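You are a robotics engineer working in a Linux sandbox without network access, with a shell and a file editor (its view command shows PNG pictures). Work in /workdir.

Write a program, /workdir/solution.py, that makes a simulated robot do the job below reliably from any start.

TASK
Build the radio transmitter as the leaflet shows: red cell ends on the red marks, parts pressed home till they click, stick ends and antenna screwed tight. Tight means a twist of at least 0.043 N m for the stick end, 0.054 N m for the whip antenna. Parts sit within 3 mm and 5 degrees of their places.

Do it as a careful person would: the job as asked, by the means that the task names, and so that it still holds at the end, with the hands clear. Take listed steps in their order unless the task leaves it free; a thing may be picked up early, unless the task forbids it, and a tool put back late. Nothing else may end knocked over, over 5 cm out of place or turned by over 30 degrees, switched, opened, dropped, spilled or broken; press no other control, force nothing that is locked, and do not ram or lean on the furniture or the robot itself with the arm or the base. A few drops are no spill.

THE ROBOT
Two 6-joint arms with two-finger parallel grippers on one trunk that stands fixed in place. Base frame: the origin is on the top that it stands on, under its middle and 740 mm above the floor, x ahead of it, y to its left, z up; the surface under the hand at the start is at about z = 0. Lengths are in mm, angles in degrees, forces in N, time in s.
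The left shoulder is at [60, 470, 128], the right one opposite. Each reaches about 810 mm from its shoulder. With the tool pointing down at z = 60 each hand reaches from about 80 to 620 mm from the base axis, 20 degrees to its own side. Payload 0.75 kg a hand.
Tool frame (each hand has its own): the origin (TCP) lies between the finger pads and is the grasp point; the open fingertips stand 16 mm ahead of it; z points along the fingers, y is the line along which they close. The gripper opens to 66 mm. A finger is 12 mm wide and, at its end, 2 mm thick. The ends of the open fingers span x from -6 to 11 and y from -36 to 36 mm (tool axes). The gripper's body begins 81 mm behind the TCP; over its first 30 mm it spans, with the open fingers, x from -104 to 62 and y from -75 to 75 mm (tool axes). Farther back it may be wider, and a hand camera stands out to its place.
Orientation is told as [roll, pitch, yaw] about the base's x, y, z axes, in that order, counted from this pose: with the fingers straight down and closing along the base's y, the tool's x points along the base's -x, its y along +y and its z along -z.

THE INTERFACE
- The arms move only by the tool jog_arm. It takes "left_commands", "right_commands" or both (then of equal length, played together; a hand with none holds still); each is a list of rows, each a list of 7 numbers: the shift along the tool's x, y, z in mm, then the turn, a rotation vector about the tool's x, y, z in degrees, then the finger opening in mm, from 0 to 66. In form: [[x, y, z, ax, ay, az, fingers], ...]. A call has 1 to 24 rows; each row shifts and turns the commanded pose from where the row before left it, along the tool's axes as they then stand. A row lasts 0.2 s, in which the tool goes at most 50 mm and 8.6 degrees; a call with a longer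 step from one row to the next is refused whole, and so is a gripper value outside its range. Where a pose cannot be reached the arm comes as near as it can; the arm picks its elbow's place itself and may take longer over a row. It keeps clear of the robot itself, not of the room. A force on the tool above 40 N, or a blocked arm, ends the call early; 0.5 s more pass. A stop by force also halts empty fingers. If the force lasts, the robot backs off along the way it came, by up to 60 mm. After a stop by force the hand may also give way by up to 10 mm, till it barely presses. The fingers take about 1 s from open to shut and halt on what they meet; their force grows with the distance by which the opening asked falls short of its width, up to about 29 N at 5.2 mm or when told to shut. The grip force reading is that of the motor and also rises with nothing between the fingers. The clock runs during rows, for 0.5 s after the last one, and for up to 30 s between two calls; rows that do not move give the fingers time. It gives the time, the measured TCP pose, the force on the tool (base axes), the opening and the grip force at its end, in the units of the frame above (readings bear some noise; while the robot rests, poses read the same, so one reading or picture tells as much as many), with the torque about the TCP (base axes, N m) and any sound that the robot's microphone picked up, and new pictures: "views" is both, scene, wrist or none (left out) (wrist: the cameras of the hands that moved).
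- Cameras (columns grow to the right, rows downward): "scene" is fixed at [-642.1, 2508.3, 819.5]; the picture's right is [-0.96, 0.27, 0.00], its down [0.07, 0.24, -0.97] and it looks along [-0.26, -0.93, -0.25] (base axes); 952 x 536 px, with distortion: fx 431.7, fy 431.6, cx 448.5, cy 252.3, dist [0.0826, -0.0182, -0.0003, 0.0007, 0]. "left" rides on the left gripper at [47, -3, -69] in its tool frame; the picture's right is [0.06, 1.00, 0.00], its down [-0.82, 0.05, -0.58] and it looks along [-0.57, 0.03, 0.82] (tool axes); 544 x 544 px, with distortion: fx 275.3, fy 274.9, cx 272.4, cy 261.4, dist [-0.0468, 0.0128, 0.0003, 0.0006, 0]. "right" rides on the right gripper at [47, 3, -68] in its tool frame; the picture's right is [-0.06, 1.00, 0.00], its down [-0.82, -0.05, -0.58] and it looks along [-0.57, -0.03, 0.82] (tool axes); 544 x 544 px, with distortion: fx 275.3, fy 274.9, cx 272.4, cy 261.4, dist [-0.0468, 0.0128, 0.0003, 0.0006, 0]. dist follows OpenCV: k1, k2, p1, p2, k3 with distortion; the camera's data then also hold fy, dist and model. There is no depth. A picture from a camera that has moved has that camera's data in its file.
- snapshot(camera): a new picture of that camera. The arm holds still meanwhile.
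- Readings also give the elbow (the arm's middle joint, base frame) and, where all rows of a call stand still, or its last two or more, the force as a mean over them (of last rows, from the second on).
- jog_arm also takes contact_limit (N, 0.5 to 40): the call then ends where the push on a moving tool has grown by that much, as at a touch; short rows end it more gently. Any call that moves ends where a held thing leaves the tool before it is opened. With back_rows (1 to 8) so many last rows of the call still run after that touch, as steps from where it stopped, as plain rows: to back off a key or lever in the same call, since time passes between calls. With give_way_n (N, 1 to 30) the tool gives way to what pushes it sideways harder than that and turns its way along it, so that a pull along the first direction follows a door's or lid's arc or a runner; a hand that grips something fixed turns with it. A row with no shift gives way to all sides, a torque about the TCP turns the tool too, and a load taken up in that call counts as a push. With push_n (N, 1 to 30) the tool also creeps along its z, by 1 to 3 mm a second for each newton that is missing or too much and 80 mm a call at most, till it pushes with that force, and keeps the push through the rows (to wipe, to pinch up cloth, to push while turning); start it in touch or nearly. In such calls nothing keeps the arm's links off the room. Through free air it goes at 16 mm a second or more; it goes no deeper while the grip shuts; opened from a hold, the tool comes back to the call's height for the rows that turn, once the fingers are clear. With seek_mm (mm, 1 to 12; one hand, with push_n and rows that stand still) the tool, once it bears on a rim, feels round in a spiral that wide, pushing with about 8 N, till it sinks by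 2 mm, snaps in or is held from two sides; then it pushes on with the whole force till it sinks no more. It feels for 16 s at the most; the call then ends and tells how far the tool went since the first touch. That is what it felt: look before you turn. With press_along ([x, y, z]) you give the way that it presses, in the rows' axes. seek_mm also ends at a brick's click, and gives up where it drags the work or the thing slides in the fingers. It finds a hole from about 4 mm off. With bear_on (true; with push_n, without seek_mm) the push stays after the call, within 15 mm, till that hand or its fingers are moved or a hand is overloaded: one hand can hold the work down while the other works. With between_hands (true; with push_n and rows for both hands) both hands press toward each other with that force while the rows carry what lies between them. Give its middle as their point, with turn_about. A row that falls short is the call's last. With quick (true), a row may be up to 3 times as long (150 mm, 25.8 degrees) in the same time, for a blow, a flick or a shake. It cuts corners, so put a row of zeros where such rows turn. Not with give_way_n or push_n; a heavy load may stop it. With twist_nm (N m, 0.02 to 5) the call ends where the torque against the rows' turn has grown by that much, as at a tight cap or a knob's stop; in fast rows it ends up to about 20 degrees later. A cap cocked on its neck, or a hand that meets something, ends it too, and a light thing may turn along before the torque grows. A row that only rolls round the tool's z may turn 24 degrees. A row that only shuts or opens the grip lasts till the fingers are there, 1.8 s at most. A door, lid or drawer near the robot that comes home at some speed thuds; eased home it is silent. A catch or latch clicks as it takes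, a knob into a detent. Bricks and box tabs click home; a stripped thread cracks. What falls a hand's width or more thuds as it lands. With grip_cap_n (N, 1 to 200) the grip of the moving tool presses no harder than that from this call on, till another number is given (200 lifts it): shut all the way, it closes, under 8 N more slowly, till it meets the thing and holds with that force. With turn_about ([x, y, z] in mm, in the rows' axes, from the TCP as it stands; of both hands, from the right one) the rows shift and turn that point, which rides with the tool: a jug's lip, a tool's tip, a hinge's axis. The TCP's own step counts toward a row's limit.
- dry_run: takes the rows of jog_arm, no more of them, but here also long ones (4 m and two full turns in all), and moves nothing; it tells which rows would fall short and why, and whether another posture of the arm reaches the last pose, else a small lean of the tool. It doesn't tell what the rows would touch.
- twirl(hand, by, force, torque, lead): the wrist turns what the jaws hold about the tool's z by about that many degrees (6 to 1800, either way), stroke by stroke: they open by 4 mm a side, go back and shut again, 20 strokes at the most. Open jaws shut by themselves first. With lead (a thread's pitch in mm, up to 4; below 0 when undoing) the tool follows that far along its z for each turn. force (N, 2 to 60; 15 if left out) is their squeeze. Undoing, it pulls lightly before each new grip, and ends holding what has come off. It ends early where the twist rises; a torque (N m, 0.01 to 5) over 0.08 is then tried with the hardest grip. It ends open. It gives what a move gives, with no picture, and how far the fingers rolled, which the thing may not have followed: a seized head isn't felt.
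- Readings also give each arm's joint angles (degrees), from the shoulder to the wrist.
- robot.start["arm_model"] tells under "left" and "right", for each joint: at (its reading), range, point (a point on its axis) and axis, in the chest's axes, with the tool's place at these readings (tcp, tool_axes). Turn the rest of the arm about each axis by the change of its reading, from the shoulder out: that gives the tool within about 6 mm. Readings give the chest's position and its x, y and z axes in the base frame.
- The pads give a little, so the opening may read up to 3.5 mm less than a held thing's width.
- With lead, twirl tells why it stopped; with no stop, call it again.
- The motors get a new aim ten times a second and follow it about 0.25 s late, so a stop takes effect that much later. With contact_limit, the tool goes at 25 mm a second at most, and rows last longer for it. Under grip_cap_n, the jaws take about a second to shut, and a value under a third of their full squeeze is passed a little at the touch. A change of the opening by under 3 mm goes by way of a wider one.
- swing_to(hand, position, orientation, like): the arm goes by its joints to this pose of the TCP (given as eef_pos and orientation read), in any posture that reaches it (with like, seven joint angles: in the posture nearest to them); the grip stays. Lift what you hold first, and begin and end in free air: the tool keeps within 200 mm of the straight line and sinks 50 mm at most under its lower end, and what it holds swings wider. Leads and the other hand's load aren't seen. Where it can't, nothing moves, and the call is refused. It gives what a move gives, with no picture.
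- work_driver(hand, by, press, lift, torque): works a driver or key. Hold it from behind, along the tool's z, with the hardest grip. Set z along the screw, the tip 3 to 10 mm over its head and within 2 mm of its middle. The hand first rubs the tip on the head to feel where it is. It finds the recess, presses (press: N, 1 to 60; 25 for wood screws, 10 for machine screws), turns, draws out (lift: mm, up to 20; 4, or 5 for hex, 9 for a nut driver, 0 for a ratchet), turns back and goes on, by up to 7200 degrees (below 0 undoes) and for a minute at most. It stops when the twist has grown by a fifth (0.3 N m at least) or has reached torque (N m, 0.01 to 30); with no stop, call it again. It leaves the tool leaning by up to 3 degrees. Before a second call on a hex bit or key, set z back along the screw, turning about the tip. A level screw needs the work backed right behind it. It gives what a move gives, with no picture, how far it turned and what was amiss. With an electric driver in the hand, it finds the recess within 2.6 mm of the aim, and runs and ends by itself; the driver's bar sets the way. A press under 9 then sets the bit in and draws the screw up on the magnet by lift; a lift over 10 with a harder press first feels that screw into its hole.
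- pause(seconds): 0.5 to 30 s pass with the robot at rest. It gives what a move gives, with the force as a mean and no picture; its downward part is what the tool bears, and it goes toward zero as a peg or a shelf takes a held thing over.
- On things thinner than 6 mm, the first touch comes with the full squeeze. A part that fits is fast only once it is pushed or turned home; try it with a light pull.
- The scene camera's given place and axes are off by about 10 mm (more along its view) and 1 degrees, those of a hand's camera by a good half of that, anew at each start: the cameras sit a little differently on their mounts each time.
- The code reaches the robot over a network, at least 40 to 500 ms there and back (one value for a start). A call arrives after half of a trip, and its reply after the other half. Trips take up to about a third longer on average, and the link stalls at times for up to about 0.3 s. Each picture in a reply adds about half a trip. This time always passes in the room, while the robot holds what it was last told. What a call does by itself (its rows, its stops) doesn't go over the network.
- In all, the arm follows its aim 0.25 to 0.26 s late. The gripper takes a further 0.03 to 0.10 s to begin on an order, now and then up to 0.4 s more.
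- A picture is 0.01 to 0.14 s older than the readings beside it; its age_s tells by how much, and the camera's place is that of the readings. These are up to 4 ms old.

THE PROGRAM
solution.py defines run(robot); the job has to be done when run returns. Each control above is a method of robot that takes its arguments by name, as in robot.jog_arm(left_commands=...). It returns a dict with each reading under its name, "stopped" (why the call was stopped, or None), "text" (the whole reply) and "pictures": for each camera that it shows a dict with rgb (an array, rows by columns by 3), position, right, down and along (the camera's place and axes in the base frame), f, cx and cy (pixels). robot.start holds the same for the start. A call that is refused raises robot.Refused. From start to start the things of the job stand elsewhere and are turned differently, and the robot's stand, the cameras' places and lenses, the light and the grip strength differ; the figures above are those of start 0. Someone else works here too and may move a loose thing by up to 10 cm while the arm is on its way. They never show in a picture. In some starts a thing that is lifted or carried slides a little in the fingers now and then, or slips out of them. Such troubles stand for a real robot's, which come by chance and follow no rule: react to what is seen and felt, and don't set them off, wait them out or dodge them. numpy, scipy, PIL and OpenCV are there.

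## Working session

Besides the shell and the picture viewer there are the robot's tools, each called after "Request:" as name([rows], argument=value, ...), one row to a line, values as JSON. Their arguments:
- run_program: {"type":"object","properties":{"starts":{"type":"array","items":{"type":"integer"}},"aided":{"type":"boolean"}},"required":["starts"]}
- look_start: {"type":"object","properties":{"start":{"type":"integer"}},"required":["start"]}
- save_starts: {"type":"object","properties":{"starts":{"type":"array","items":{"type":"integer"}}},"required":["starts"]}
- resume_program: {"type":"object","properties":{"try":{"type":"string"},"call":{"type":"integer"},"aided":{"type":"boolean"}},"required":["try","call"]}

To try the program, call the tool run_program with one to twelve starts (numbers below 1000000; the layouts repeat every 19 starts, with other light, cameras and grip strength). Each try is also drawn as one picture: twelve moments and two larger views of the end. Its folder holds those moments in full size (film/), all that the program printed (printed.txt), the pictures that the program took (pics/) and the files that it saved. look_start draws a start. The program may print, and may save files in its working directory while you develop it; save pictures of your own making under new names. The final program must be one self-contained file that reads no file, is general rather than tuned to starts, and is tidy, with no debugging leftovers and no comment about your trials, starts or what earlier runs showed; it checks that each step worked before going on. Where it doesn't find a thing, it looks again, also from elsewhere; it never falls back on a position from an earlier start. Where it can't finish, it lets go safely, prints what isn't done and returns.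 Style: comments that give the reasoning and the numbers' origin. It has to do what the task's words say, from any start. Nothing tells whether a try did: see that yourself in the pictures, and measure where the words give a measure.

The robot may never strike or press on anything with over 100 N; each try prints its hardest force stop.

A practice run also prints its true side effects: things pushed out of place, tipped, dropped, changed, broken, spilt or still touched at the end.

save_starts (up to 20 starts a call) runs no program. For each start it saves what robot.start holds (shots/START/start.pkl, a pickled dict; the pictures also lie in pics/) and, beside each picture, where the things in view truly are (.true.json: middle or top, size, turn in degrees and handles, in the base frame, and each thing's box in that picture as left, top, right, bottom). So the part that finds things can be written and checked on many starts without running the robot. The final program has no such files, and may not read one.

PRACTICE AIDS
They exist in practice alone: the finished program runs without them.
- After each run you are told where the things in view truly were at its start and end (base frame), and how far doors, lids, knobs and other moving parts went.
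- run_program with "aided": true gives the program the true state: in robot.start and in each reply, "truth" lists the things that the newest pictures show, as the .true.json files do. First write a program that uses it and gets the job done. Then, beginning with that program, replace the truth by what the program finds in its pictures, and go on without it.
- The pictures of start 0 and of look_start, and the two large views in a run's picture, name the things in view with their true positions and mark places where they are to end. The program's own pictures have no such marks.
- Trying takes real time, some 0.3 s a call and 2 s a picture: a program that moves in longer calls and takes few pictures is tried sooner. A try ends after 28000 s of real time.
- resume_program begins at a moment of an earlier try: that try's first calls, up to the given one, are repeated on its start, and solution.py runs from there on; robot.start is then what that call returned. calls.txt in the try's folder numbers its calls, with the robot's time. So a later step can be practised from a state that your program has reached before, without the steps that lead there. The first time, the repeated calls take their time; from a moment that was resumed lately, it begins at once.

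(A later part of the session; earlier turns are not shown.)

View /workdir/tmp/a.png

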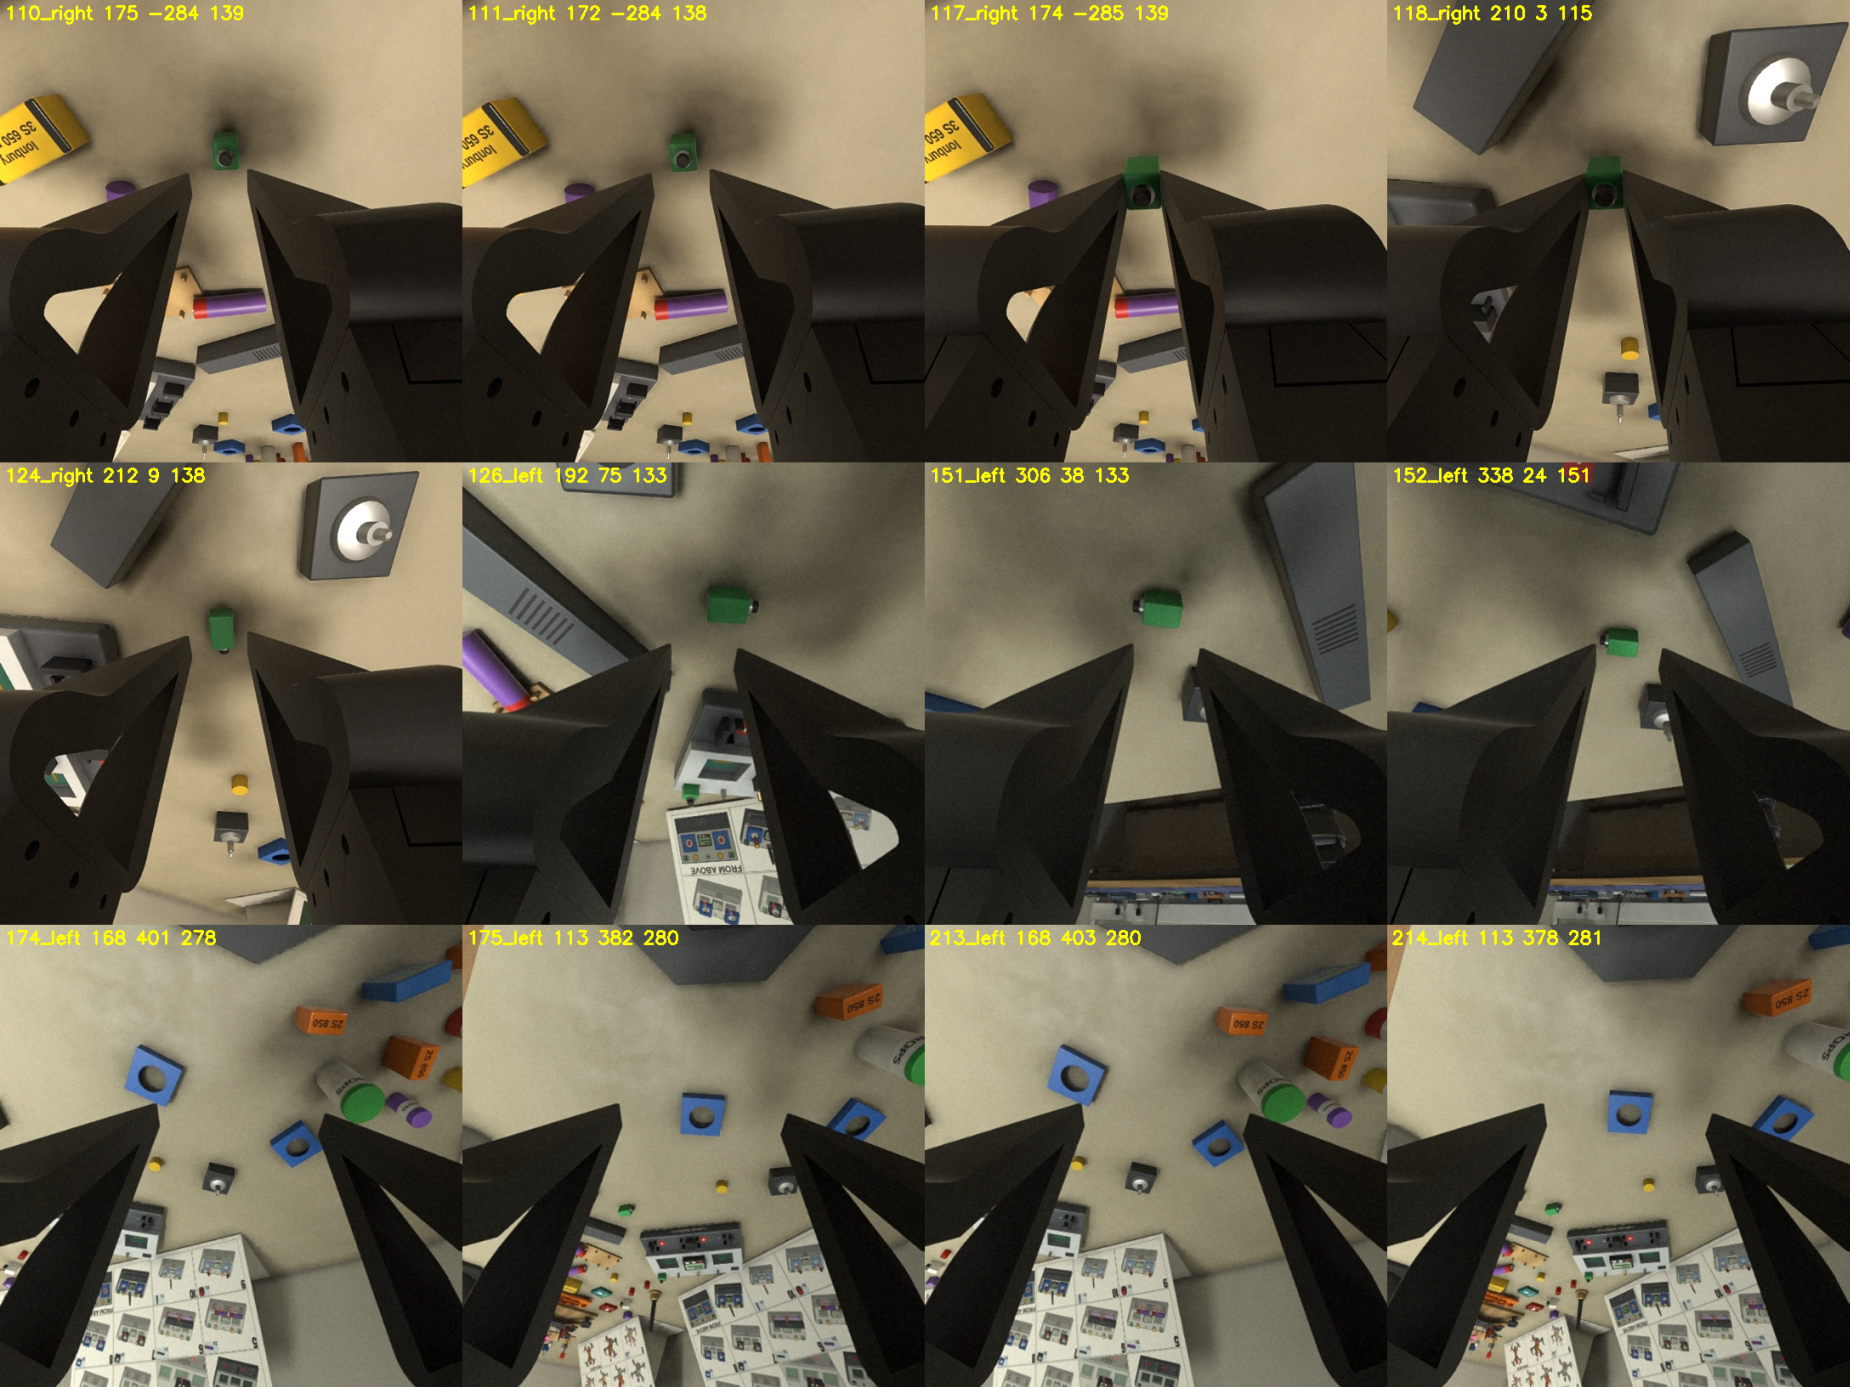

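View /workdir/tmp/b.png

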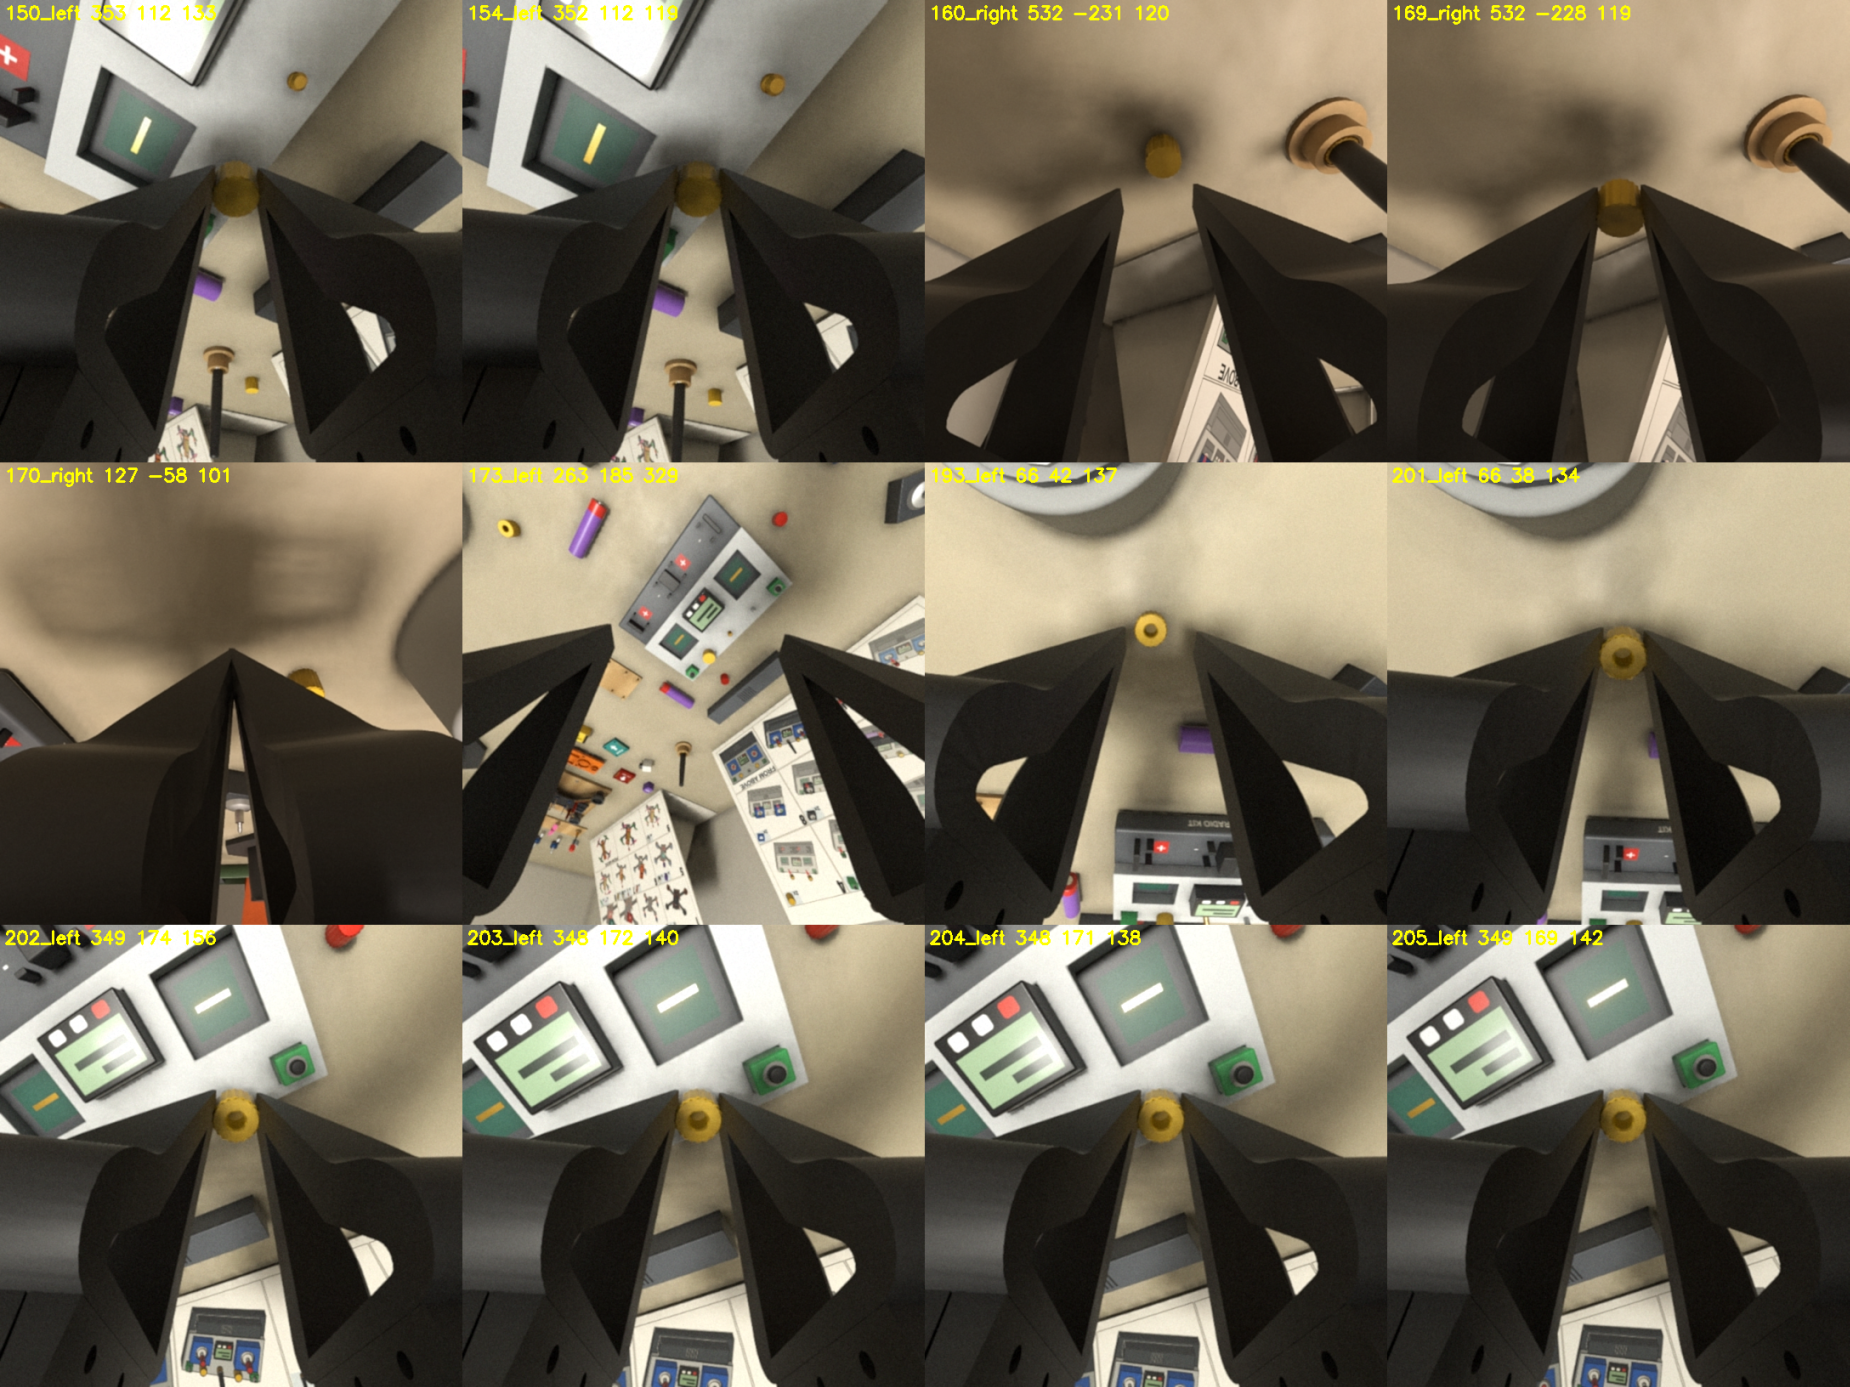

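```bash
cd /workdir && cat > solution.py <<'E'
def run(robot):
    s=robot.start
    print({k:s[k] for k in s if k.startswith('right') or k in('clock','stopped','heard')}, list(s.get('pictures') or {}))
    robot.snapshot(camera='right')
E
cat src/b_vision.py; sed -n 84,99p runs/036_start315/calls.txt
```

```text
# ---------------------------------------------------------------- pictures
# A tint says how the logarithm of the colour changes on crossing an edge into a thing.  Ratios
# of colours hardly depend on the light or on a camera's colour cast.

ANY = np.zeros(3)
LIGHT = unit([1, 1, 1])
DARK = -LIGHT
# Hues sum to zero, so that a mere change from light to dark does not count for them.
RED = unit([1, -0.5, -0.5])
GREEN = unit([-0.7, 1, -0.3])
YELLOW = unit([0.6, 0.4, -1])
BLUE = unit([-1, 0, 1])
PURPLE = unit([0.25, -1, 0.75])
BLACK_LEVEL = 20  # added before taking logarithms, so that grain in the dark counts for little


def agreement(change, tint):
    """How strongly a change of log colour speaks for an edge of this tint."""
    return np.where(tint.any(-1), (change * tint).sum(-1), 0.6 * np.linalg.norm(change, axis=-1))


class Picture:
    """One picture of a hand camera.  Its poses are those of things in the camera's frame."""

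    def __init__(self, shot):
        self.colours = cv2.GaussianBlur(shot["rgb"].astype(np.float32), (0, 0), 0.7)  # against grain
        self.focal = np.array([shot["f"], shot["fy"]])
        self.centre = np.array([shot["cx"], shot["cy"]])
        self.distortion = np.array(shot["dist"], float)
        axes = np.array([shot["right"], shot["down"], shot["along"]]).T
        self.read_pose = frame(Rotation.from_matrix(axes).as_matrix(), shot["position"])
        self.free = np.ones(self.colours.shape[:2], np.uint8)  # not covered by the fingers
        self.camera = None  # the camera's calibrated pose in the base frame

    def project(self, points):
        """Pixels of points in the camera's frame, by OpenCV's lens model."""
        flat = np.clip(points[..., :2] / np.maximum(points[..., 2:], 1.0), -2, 2)
        k1, k2, p1, p2, k3 = self.distortion
        x, y = flat[..., :1], flat[..., 1:]
        r2 = x * x + y * y
        skew = np.concatenate([2 * p1 * x * y + p2 * (r2 + 2 * x * x),
                               2 * p2 * x * y + p1 * (r2 + 2 * y * y)], -1)
        return (flat * (1 + r2 * (k1 + r2 * (k2 + r2 * k3))) + skew) * self.focal + self.centre

    def sample(self, pixels, image=None):
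        """Colours at a two-dimensional array of pixels."""
        pixels = pixels.astype(np.float32)
        return cv2.remap(self.colours if image is None else image, pixels[..., 0], pixels[..., 1],
                         cv2.INTER_LINEAR, borderMode=cv2.BORDER_REPLICATE)

    def shows(self, pixels):
        """Which pixels lie inside the picture and are not covered by the fingers."""
        size = np.array(self.free.shape[::-1])
        inside = ((pixels > 3) & (pixels < size - 4)).all(-1)
        index = np.clip(pixels, 0, size - 1).astype(int)
        return inside & (self.free[index[..., 1], index[..., 0]] > 0)

    def edges(self, pixels, normals, tints, reach):
        """Along each normal, the offset and strength of the likeliest edge within reach.

        The colour is sampled every half pixel on three parallel lines and compared 1 px ahead and
        behind.  A parabola through the peak of that change places the edge between the samples.
        """
        along = np.arange(-reach - 1.5, reach + 1.6, 0.5)
        line = pixels[:, None] + along[:, None] * normals[:, None]
        across = normals[:, None, ::-1] * (-1.2, 1.2)
        profile = (self.sample(line) + self.sample(line + across) + self.sample(line - across)) / 3
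        ahead, behind, along = profile[:, 4:], profile[:, :-4], along[2:-2]
        size = np.linalg.norm(ahead - behind, axis=2)
        strength = agreement(np.log((ahead + BLACK_LEVEL) / (behind + BLACK_LEVEL)), tints[:, None])
        peak = (size[:, 1:-1] >= size[:, :-2]) & (size[:, 1:-1] > size[:, 2:])
        nearness = np.exp(-0.5 * (along[1:-1] / (0.8 * reach)) ** 2)
        merit = peak * np.clip(strength[:, 1:-1], 0, 0.5) * nearness
        row, best = np.arange(len(pixels)), merit.argmax(1) + 1
        before, top, after = (size[row, best + k] for k in (-1, 0, 1))
        between = 0.25 * (before - after) / np.minimum(before - 2 * top + after, -1e-6)
        found = merit[row, best - 1] > 0
        return along[best] + found * between, found * strength[row, best]


# ---------------------------------------------------------------- shapes

class Shape:
    """A thing as the edges to look for and the convex solids that hide edges behind them.

    An edge point is six vectors: place, tangent, the side that the tint is told for, the tint,
    and the normals of the two faces that meet there (equal for a mark on one face).
    """

    PLANES = 12  # every solid is kept as this many half-spaces

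    def __init__(self, spacing=1.0):
        self.spacing = spacing
        self.edges = np.zeros((0, 6, 3))
        self.rounds = []  # cones and cylinders, whose outline depends on the eye
        self.solids = np.zeros((0, self.PLANES, 4))
        self.repeats = []  # shifts that lay a pattern on it onto itself

    @staticmethod
    def _stack(*vectors):
        return np.stack(np.broadcast_arrays(*(np.asarray(v, float) for v in vectors)), 1)

    def _spread(self, length):
        count = max(int(length / self.spacing + 0.25), 2)
        return ((np.arange(count) + 1) / (count + 1))[:, None]

    def line(self, start, end, side, tint, faces=(Z, Z)):
        run = np.subtract(end, start)
        points = start + self._spread(np.linalg.norm(run)) * run
        self.edges = np.r_[self.edges, self._stack(points, unit(run), side, tint, *faces)]

    def patch(self, x, y, z, half_x, half_y, tint):
        """A level rectangle that differs from its surroundings by the tint."""
        for out, half_out, run in ((X, half_x, Y * half_y), (Y, half_y, X * half_x)):
            for sign in (-1, 1):
                middle = np.array([x, y, z]) + sign * half_out * out
                self.line(middle - run, middle + run, -sign * out, tint)

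    def ring(self, middle, radius, tint, axis=Z, rim=False):
        """A disc that differs from its surroundings, or the rim at the end of a cylinder."""
        out = around(axis, self._spread(2 * np.pi * radius))
        side, second_face = (-out - axis, out) if rim else (-out, axis)
        points = self._stack(middle + radius * out, np.cross(axis, out), side, tint, axis, second_face)
        self.edges = np.r_[self.edges, points]

    def band(self, middle, radius, tint, axis):
        """A line round a cylinder, beyond which its colour changes by the tint."""
        out = around(axis, self._spread(2 * np.pi * radius))
        points = self._stack(middle + radius * out, np.cross(axis, out), axis, tint, out, out)
        self.edges = np.r_[self.edges, points]

    def solid(self, normals, points):
        planes = np.c_[normals, (np.asarray(normals) * points).sum(1)]
        self.solids = np.r_[self.solids, [np.resize(planes, (self.PLANES, 4))]]

    def box(self, xs, ys, zs, tint=None):
        """A block; without a tint it only hides things."""
        low, high = np.sort([xs, ys, zs], axis=1).T
        self.solid(np.r_[np.eye(3), -np.eye(3)], [high] * 3 + [low] * 3)
        if tint is None:
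            return
        middle, half = (low + high) / 2, (high - low) / 2
        for run, first, second in ((X, Y, Z), (Y, Z, X), (Z, X, Y)):
            for a, b in product((first, -first), (second, -second)):
                centre = middle + (a + b) * half
                self.line(centre - run * half, centre + run * half, -a - b, tint, (a, b))

    def cone(self, start, end, radii, tint=None, rims=(True, True)):
        """A cylinder or a cone with the given radii at its two ends."""
        start, end = np.array(start, float), np.array(end, float)
        radii = np.broadcast_to(radii, 2)
        axis = unit(end - start)
        out = around(axis, np.linspace(0, 1, self.PLANES - 2, endpoint=False)[:, None])
        slope = (radii[0] - radii[1]) / np.linalg.norm(end - start)
        # At under cos(18 degrees) of the radius, the ten-sided prism does not hide the outline.
        self.solid(np.r_[out + 0.93 * slope * axis, [axis, -axis]],
                   np.r_[start + 0.93 * radii[0] * out, [end, start]])
        if tint is None:
            return
        self.rounds.append((start, end, radii, tint))
        for middle, radius, way, wanted in zip((start, end), radii, (-axis, axis), rims):
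            if wanted:
                self.ring(middle, radius, tint, way, rim=True)

    def add(self, other, pose, edges=True):
        """Take in another shape at a pose; without its edges it only hides things."""
        rotation = pose[:3, :3]
        normals = other.solids[..., :3] @ rotation.T
        self.solids = np.r_[self.solids, np.dstack([normals, other.solids[..., 3] + normals @ pose[:3, 3]])]
        if edges:
            moved = other.edges[::max(round(self.spacing / other.spacing), 1)] @ rotation.T
            moved[:, 0] += pose[:3, 3]
            moved[:, 3] = moved[:, 3] @ rotation
            self.edges = np.r_[self.edges, moved]
            self.rounds += [(apply(pose, a), apply(pose, b), r, t) for a, b, r, t in other.rounds]
        return self

    def _flanks(self, eye):
        """The two lines along which each cone is seen edge on."""
        for start, end, radii, tint in self.rounds:
            axis, length = unit(end - start), np.linalg.norm(end - start)
            height = (eye - start) @ axis
            aside = eye - start - height * axis
            cosine = (radii[0] + (radii[1] - radii[0]) * height / length) / max(np.linalg.norm(aside), 1e-6)
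            if abs(cosine) < 0.95:
                for sine in np.sqrt(1 - cosine ** 2) * np.array([-1, 1]):
                    out = cosine * unit(aside) + sine * np.cross(axis, unit(aside))
                    foot, run = start + radii[0] * out, end - start + (radii[1] - radii[0]) * out
                    facing = unit(eye - foot)
                    yield self._stack(foot + self._spread(length) * run, unit(run), -out, tint, facing, facing)

    def hides(self, eye, points):
        """Which of the points lie behind one of the solids; a ray that only grazes one gets through."""
        rays = points - eye
        rate = rays @ self.solids[..., :3].reshape(-1, 3).T
        rate = rate.reshape(len(points), len(self.solids), self.PLANES) + 1e-9
        crossing = (self.solids[..., 3] - self.solids[..., :3] @ eye) / rate
        enter = np.where(rate < 0, crossing, 0).max(2, initial=0)
        leave = np.where(rate > 0, crossing, 1).min(2, initial=1)
        return ((leave - enter) * np.linalg.norm(rays, axis=1)[:, None] > 0.6).any(1)

    def outline(self, picture, pose, clipped=True):
        """The edge points in view: places, pixels, normals in the picture, tints and weights."""
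        eye = inverse(pose)[:3, 3]
        edges = np.concatenate([self.edges, *self._flanks(eye)])
        facing = (edges[:, 4:] * unit(eye - edges[:, :1])).sum(2) > 0.08  # seen at 5 degrees or more
        seen = apply(pose, edges[:, 0])
        pixels = picture.project(seen)
        keep = facing.any(1) & (seen[:, 2] > 20) & (picture.shows(pixels) if clipped else True)
        keep[keep] = ~self.hides(eye, edges[keep, 0])
        points, tangents, sides, tints, first, second = edges[keep].transpose(1, 0, 2)
        pixels = pixels[keep]
        # Between two faces that are both in view there is only a change of shade.
        crease = facing[keep].all(1) & ((first * second).sum(1) < 0.9)
        run = (picture.project(apply(pose, points + 0.1 * tangents)) - pixels) / 0.1
        normals = unit(run[:, ::-1] * (-1, 1))
        inward = picture.project(apply(pose, points + 0.1 * sides)) - pixels
        normals *= np.where((normals * inward).sum(1) < 0, -1, 1)[:, None]
        # Points closer than 4 px share their errors, so they share one vote.
        weights = np.minimum(np.linalg.norm(run, axis=1) * self.spacing / 4, 1)
        return points, pixels, normals, tints * ~crease[:, None], weights * np.where(crease, 0.4, 1)


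# ---------------------------------------------------------------- fitting shapes to pictures

@dataclass
class Fit:
    """A shape's pose in the camera's frame, and how well a picture bears it out.

    A right fit has a support of 0.7 to 1 on the open table.  In the hand's shadow and against
    things of its own colour it may have only half of that, so close work asks for less.
    """
    pose: np.ndarray
    support: float = 0.0  # the share of the expected edges that were found within 1 px
    votes: float = 0.0  # how much edge that is, in stretches of 4 px
    information: np.ndarray = field(default_factory=lambda: np.zeros((6, 6)))  # about the pose


EDGE_NOISE = 0.5  # px; several times the scatter of one edge point, as neighbours err alike


def edge_equations(picture, shape, pose, reach):
    """Edge points with the pixels where they were found, and how these move with the pose."""
    points, pixels, normals, tints, weights = shape.outline(picture, pose)
    if len(points) < 6:
        return None
    offsets, strength = picture.edges(pixels, normals, tints, reach)
    slope = np.stack([((picture.project(apply(pose, points + 0.05 * axis)) - pixels) * normals).sum(1) / 0.05
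                      for axis in (X, Y, Z)], 1)
    jacobian = np.c_[slope, np.radians(np.cross(points, slope))]
    clear = ramp(strength, 0, 0.25)  # a change of colour by a quarter is a plain edge
    return points, pixels + offsets[:, None] * normals, normals, jacobian, weights, clear


def fit_edges(picture, shape, pose, prior, expected=None, reaches=(6, 4, 2.5, 2)):
    """The pose at which the shape's edges lie best on the picture's.

    The prior is an information matrix, in the shape's axes, about the expected pose.  Edges are
    sought within ever fewer pixels, and those that stay far off lose their say (Geman-McClure).
    """
    expected = pose if expected is None else expected
    for reach in reaches:
        equations = edge_equations(picture, shape, pose, reach)
        if equations is None:
            return Fit(pose)
        points, found, normals, jacobian, weights, clear = equations
        for _ in range(3):
            misses = ((found - picture.project(apply(pose, points))) * normals).sum(1)
            trust = weights * clear / (1 + (3.5 * misses / reach) ** 2) ** 2 / EDGE_NOISE ** 2
            information = jacobian.T @ (jacobian * trust[:, None])
            pull = jacobian.T @ (trust * misses) + prior @ gap(pose, expected)
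            pose = pose @ step(np.linalg.solve(information + prior, pull))
    votes = (weights * (np.abs(misses) < 1) * (clear > 0.35)).sum()
    return Fit(pose, votes / weights.sum(), votes, information)


def fit_part(picture, shape, pose, prior, reaches=(4, 2.5, 2)):
    """Like fit_edges; but a pattern also fits a period off, so those poses are tried as well."""
    fit = fit_edges(picture, shape, pose, prior, reaches=reaches)
    starts = [fit.pose @ frame(place=shift) for shift in shape.repeats]
    others = [fit_edges(picture, shape, start, prior, reaches=(2.5, 2)) for start in starts]
    return max([fit, *others], key=lambda one: one.support)


def grid(*runs):
    """All sums of steps along some directions; a run is (direction, half span, step)."""
    lines = [np.arange(-(span // pitch), span // pitch + 1)[:, None] * pitch * np.asarray(way)
             for way, span, pitch in runs]
    return np.array([sum(steps) for steps in product(*lines)])


def search_edges(picture, shape, poses, shifts, blur, count=3):
    """The few best of some trial poses, each tried with all shifts (in the camera's axes)."""
    logs = cv2.GaussianBlur(np.log(picture.colours + BLACK_LEVEL), (0, 0), 0.5 * blur)
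    ranked = []
    for pose in poses:
        points, pixels, normals, tints, weights = shape.outline(picture, pose, clipped=False)
        near = np.flatnonzero((np.abs(pixels - picture.centre) < 1.2 * picture.centre).all(1))
        if len(near) < 6:
            continue
        some = near[::len(near) // 120 + 1]  # so many points are enough for a ranking
        moved, inward = picture.project(apply(pose, points[some]) + shifts[:, None]), blur * normals[some]
        change = picture.sample(moved + inward, logs) - picture.sample(moved - inward, logs)
        merit = np.clip(agreement(change, tints[some]), -0.3, 0.6) * picture.shows(moved) @ weights[some]
        ranked.append((merit.max() * len(near) / len(some), shifted(pose, shifts[merit.argmax()])))
    return [pose for _, pose in sorted(ranked, key=lambda entry: -entry[0])[:count]]


def spread(shifts, turns, axes=np.eye(4)):
    """The information matrix of errors with these standard deviations along and about axes."""
    both = np.kron(np.eye(2), axes[:3, :3])
    deviations = np.r_[np.broadcast_to(shifts, 3), np.broadcast_to(turns, 3)]
    return both @ np.diag(deviations ** -2.0) @ both.T


84 233.0 s jog_arm
85 235.1 s jog_arm
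86 236.9 s jog_arm
87 238.4 s jog_arm
88 239.5 s jog_arm
89 241.5 s jog_arm
90 245.5 s jog_arm
91 247.5 s jog_arm
92 249.2 s jog_arm
93 251.1 s jog_arm
94 252.6 s jog_arm
95 255.0 s jog_arm
96 258.6 s jog_arm
97 262.3 s jog_arm
98 264.1 s jog_arm
99 267.0 s jog_arm
```

Request:
resume_program(try="036_start315", call=93)

```text
start 315: the program ran to its end; ended at 251 s after 1 calls; force stops 0; side effects: tx key1 is still touched; picture: runs/037_start315/film.png
truly, at the start (base frame, mm): transmitter case middle [415.0, 52.0, 20.0], turned -128.0 degrees; stick gimbal middle [388.0, 285.0, 23.0], turned 139.0 degrees; stick gimbal middle [163.0, 48.0, 23.0], turned -119.0 degrees; screen module middle [262.0, 146.0, 11.0], turned -73.0 degrees; gimbal bezel middle [375.0, 411.0, 8.0], turned -71.0 degrees; stick end middle [431.0, -211.0, 8.0], turned -3.0 degrees; button module middle [399.0, -134.0, 14.0], turned -129.0 degrees; trim wheel middle [327.0, 210.0, 8.0], turned 144.0 degrees; round cell middle [221.0, -107.0, 12.0], turned -14.0 degrees; gimbal bezel middle [215.0, 282.0, 8.0], turned -52.0 degrees; stick end middle [438.0, -152.0, 8.0], turned -14.0 degrees; button module middle [183.0, -242.0, 14.0], turned 77.0 degrees; trim wheel middle [358.0, -175.0, 8.0], turned 110.0 degrees; round cell middle [270.0, -210.0, 9.0], turned 62.0 degrees; battery cover middle [203.0, -29.0, 11.0], turned -168.0 degrees; whip antenna middle [490.0, -190.0, 48.0], turned -90.0 degrees
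truly, at the end (base frame, mm): transmitter case middle [415.0, 48.0, 20.0], turned -129.0 degrees; stick gimbal middle [388.0, 285.0, 23.0], turned 139.0 degrees; stick gimbal middle [163.0, 48.0, 23.0], turned -119.0 degrees; screen module middle [419.0, 45.0, 31.0], turned -129.0 degrees; gimbal bezel middle [375.0, 411.0, 8.0], turned -71.0 degrees; stick end middle [431.0, -211.0, 8.0], turned -3.0 degrees; button module middle [407.0, -46.0, 34.0], turned -128.0 degrees; trim wheel middle [327.0, 210.0, 8.0], turned 144.0 degrees; round cell middle [221.0, -107.0, 12.0], turned -14.0 degrees; gimbal bezel middle [215.0, 282.0, 8.0], turned -52.0 degrees; stick end middle [438.0, -152.0, 8.0], turned -14.0 degrees; button module middle [238.0, 46.0, 18.0], turned 60.0 degrees; round cell middle [270.0, -210.0, 9.0], turned 62.0 degrees; battery cover middle [203.0, -29.0, 11.0], turned -168.0 degrees; whip antenna middle [490.0, -190.0, 48.0], turned -90.0 degrees; propeller tube middle [297.0, 475.0, 43.0], turned -90.0 degrees
{'stopped': None, 'clock': 251.1, 'right_eef_pos': [241.3, 46.7, 32.4], 'right_orientation': [-1.9, -1.1, 59.4], 'right_contact_force': [-1.9, -4.5, 0.0], 'right_mean force': [-1.55, -4.9, -0.86], 'right_ft_torque': [0.07, -0.04, 0.02], 'right_width': 12.9, 'right_gripper_force': 28.1, 'right_joint angles': [71.4, 44.6, 0.0, 58.5, -2.1, 76.3, 12.5], 'right_elbow': [141.2, -230.0, 300.1], "right joints allow a turn about the tool's z of": [160.0, -180.0]} []
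```

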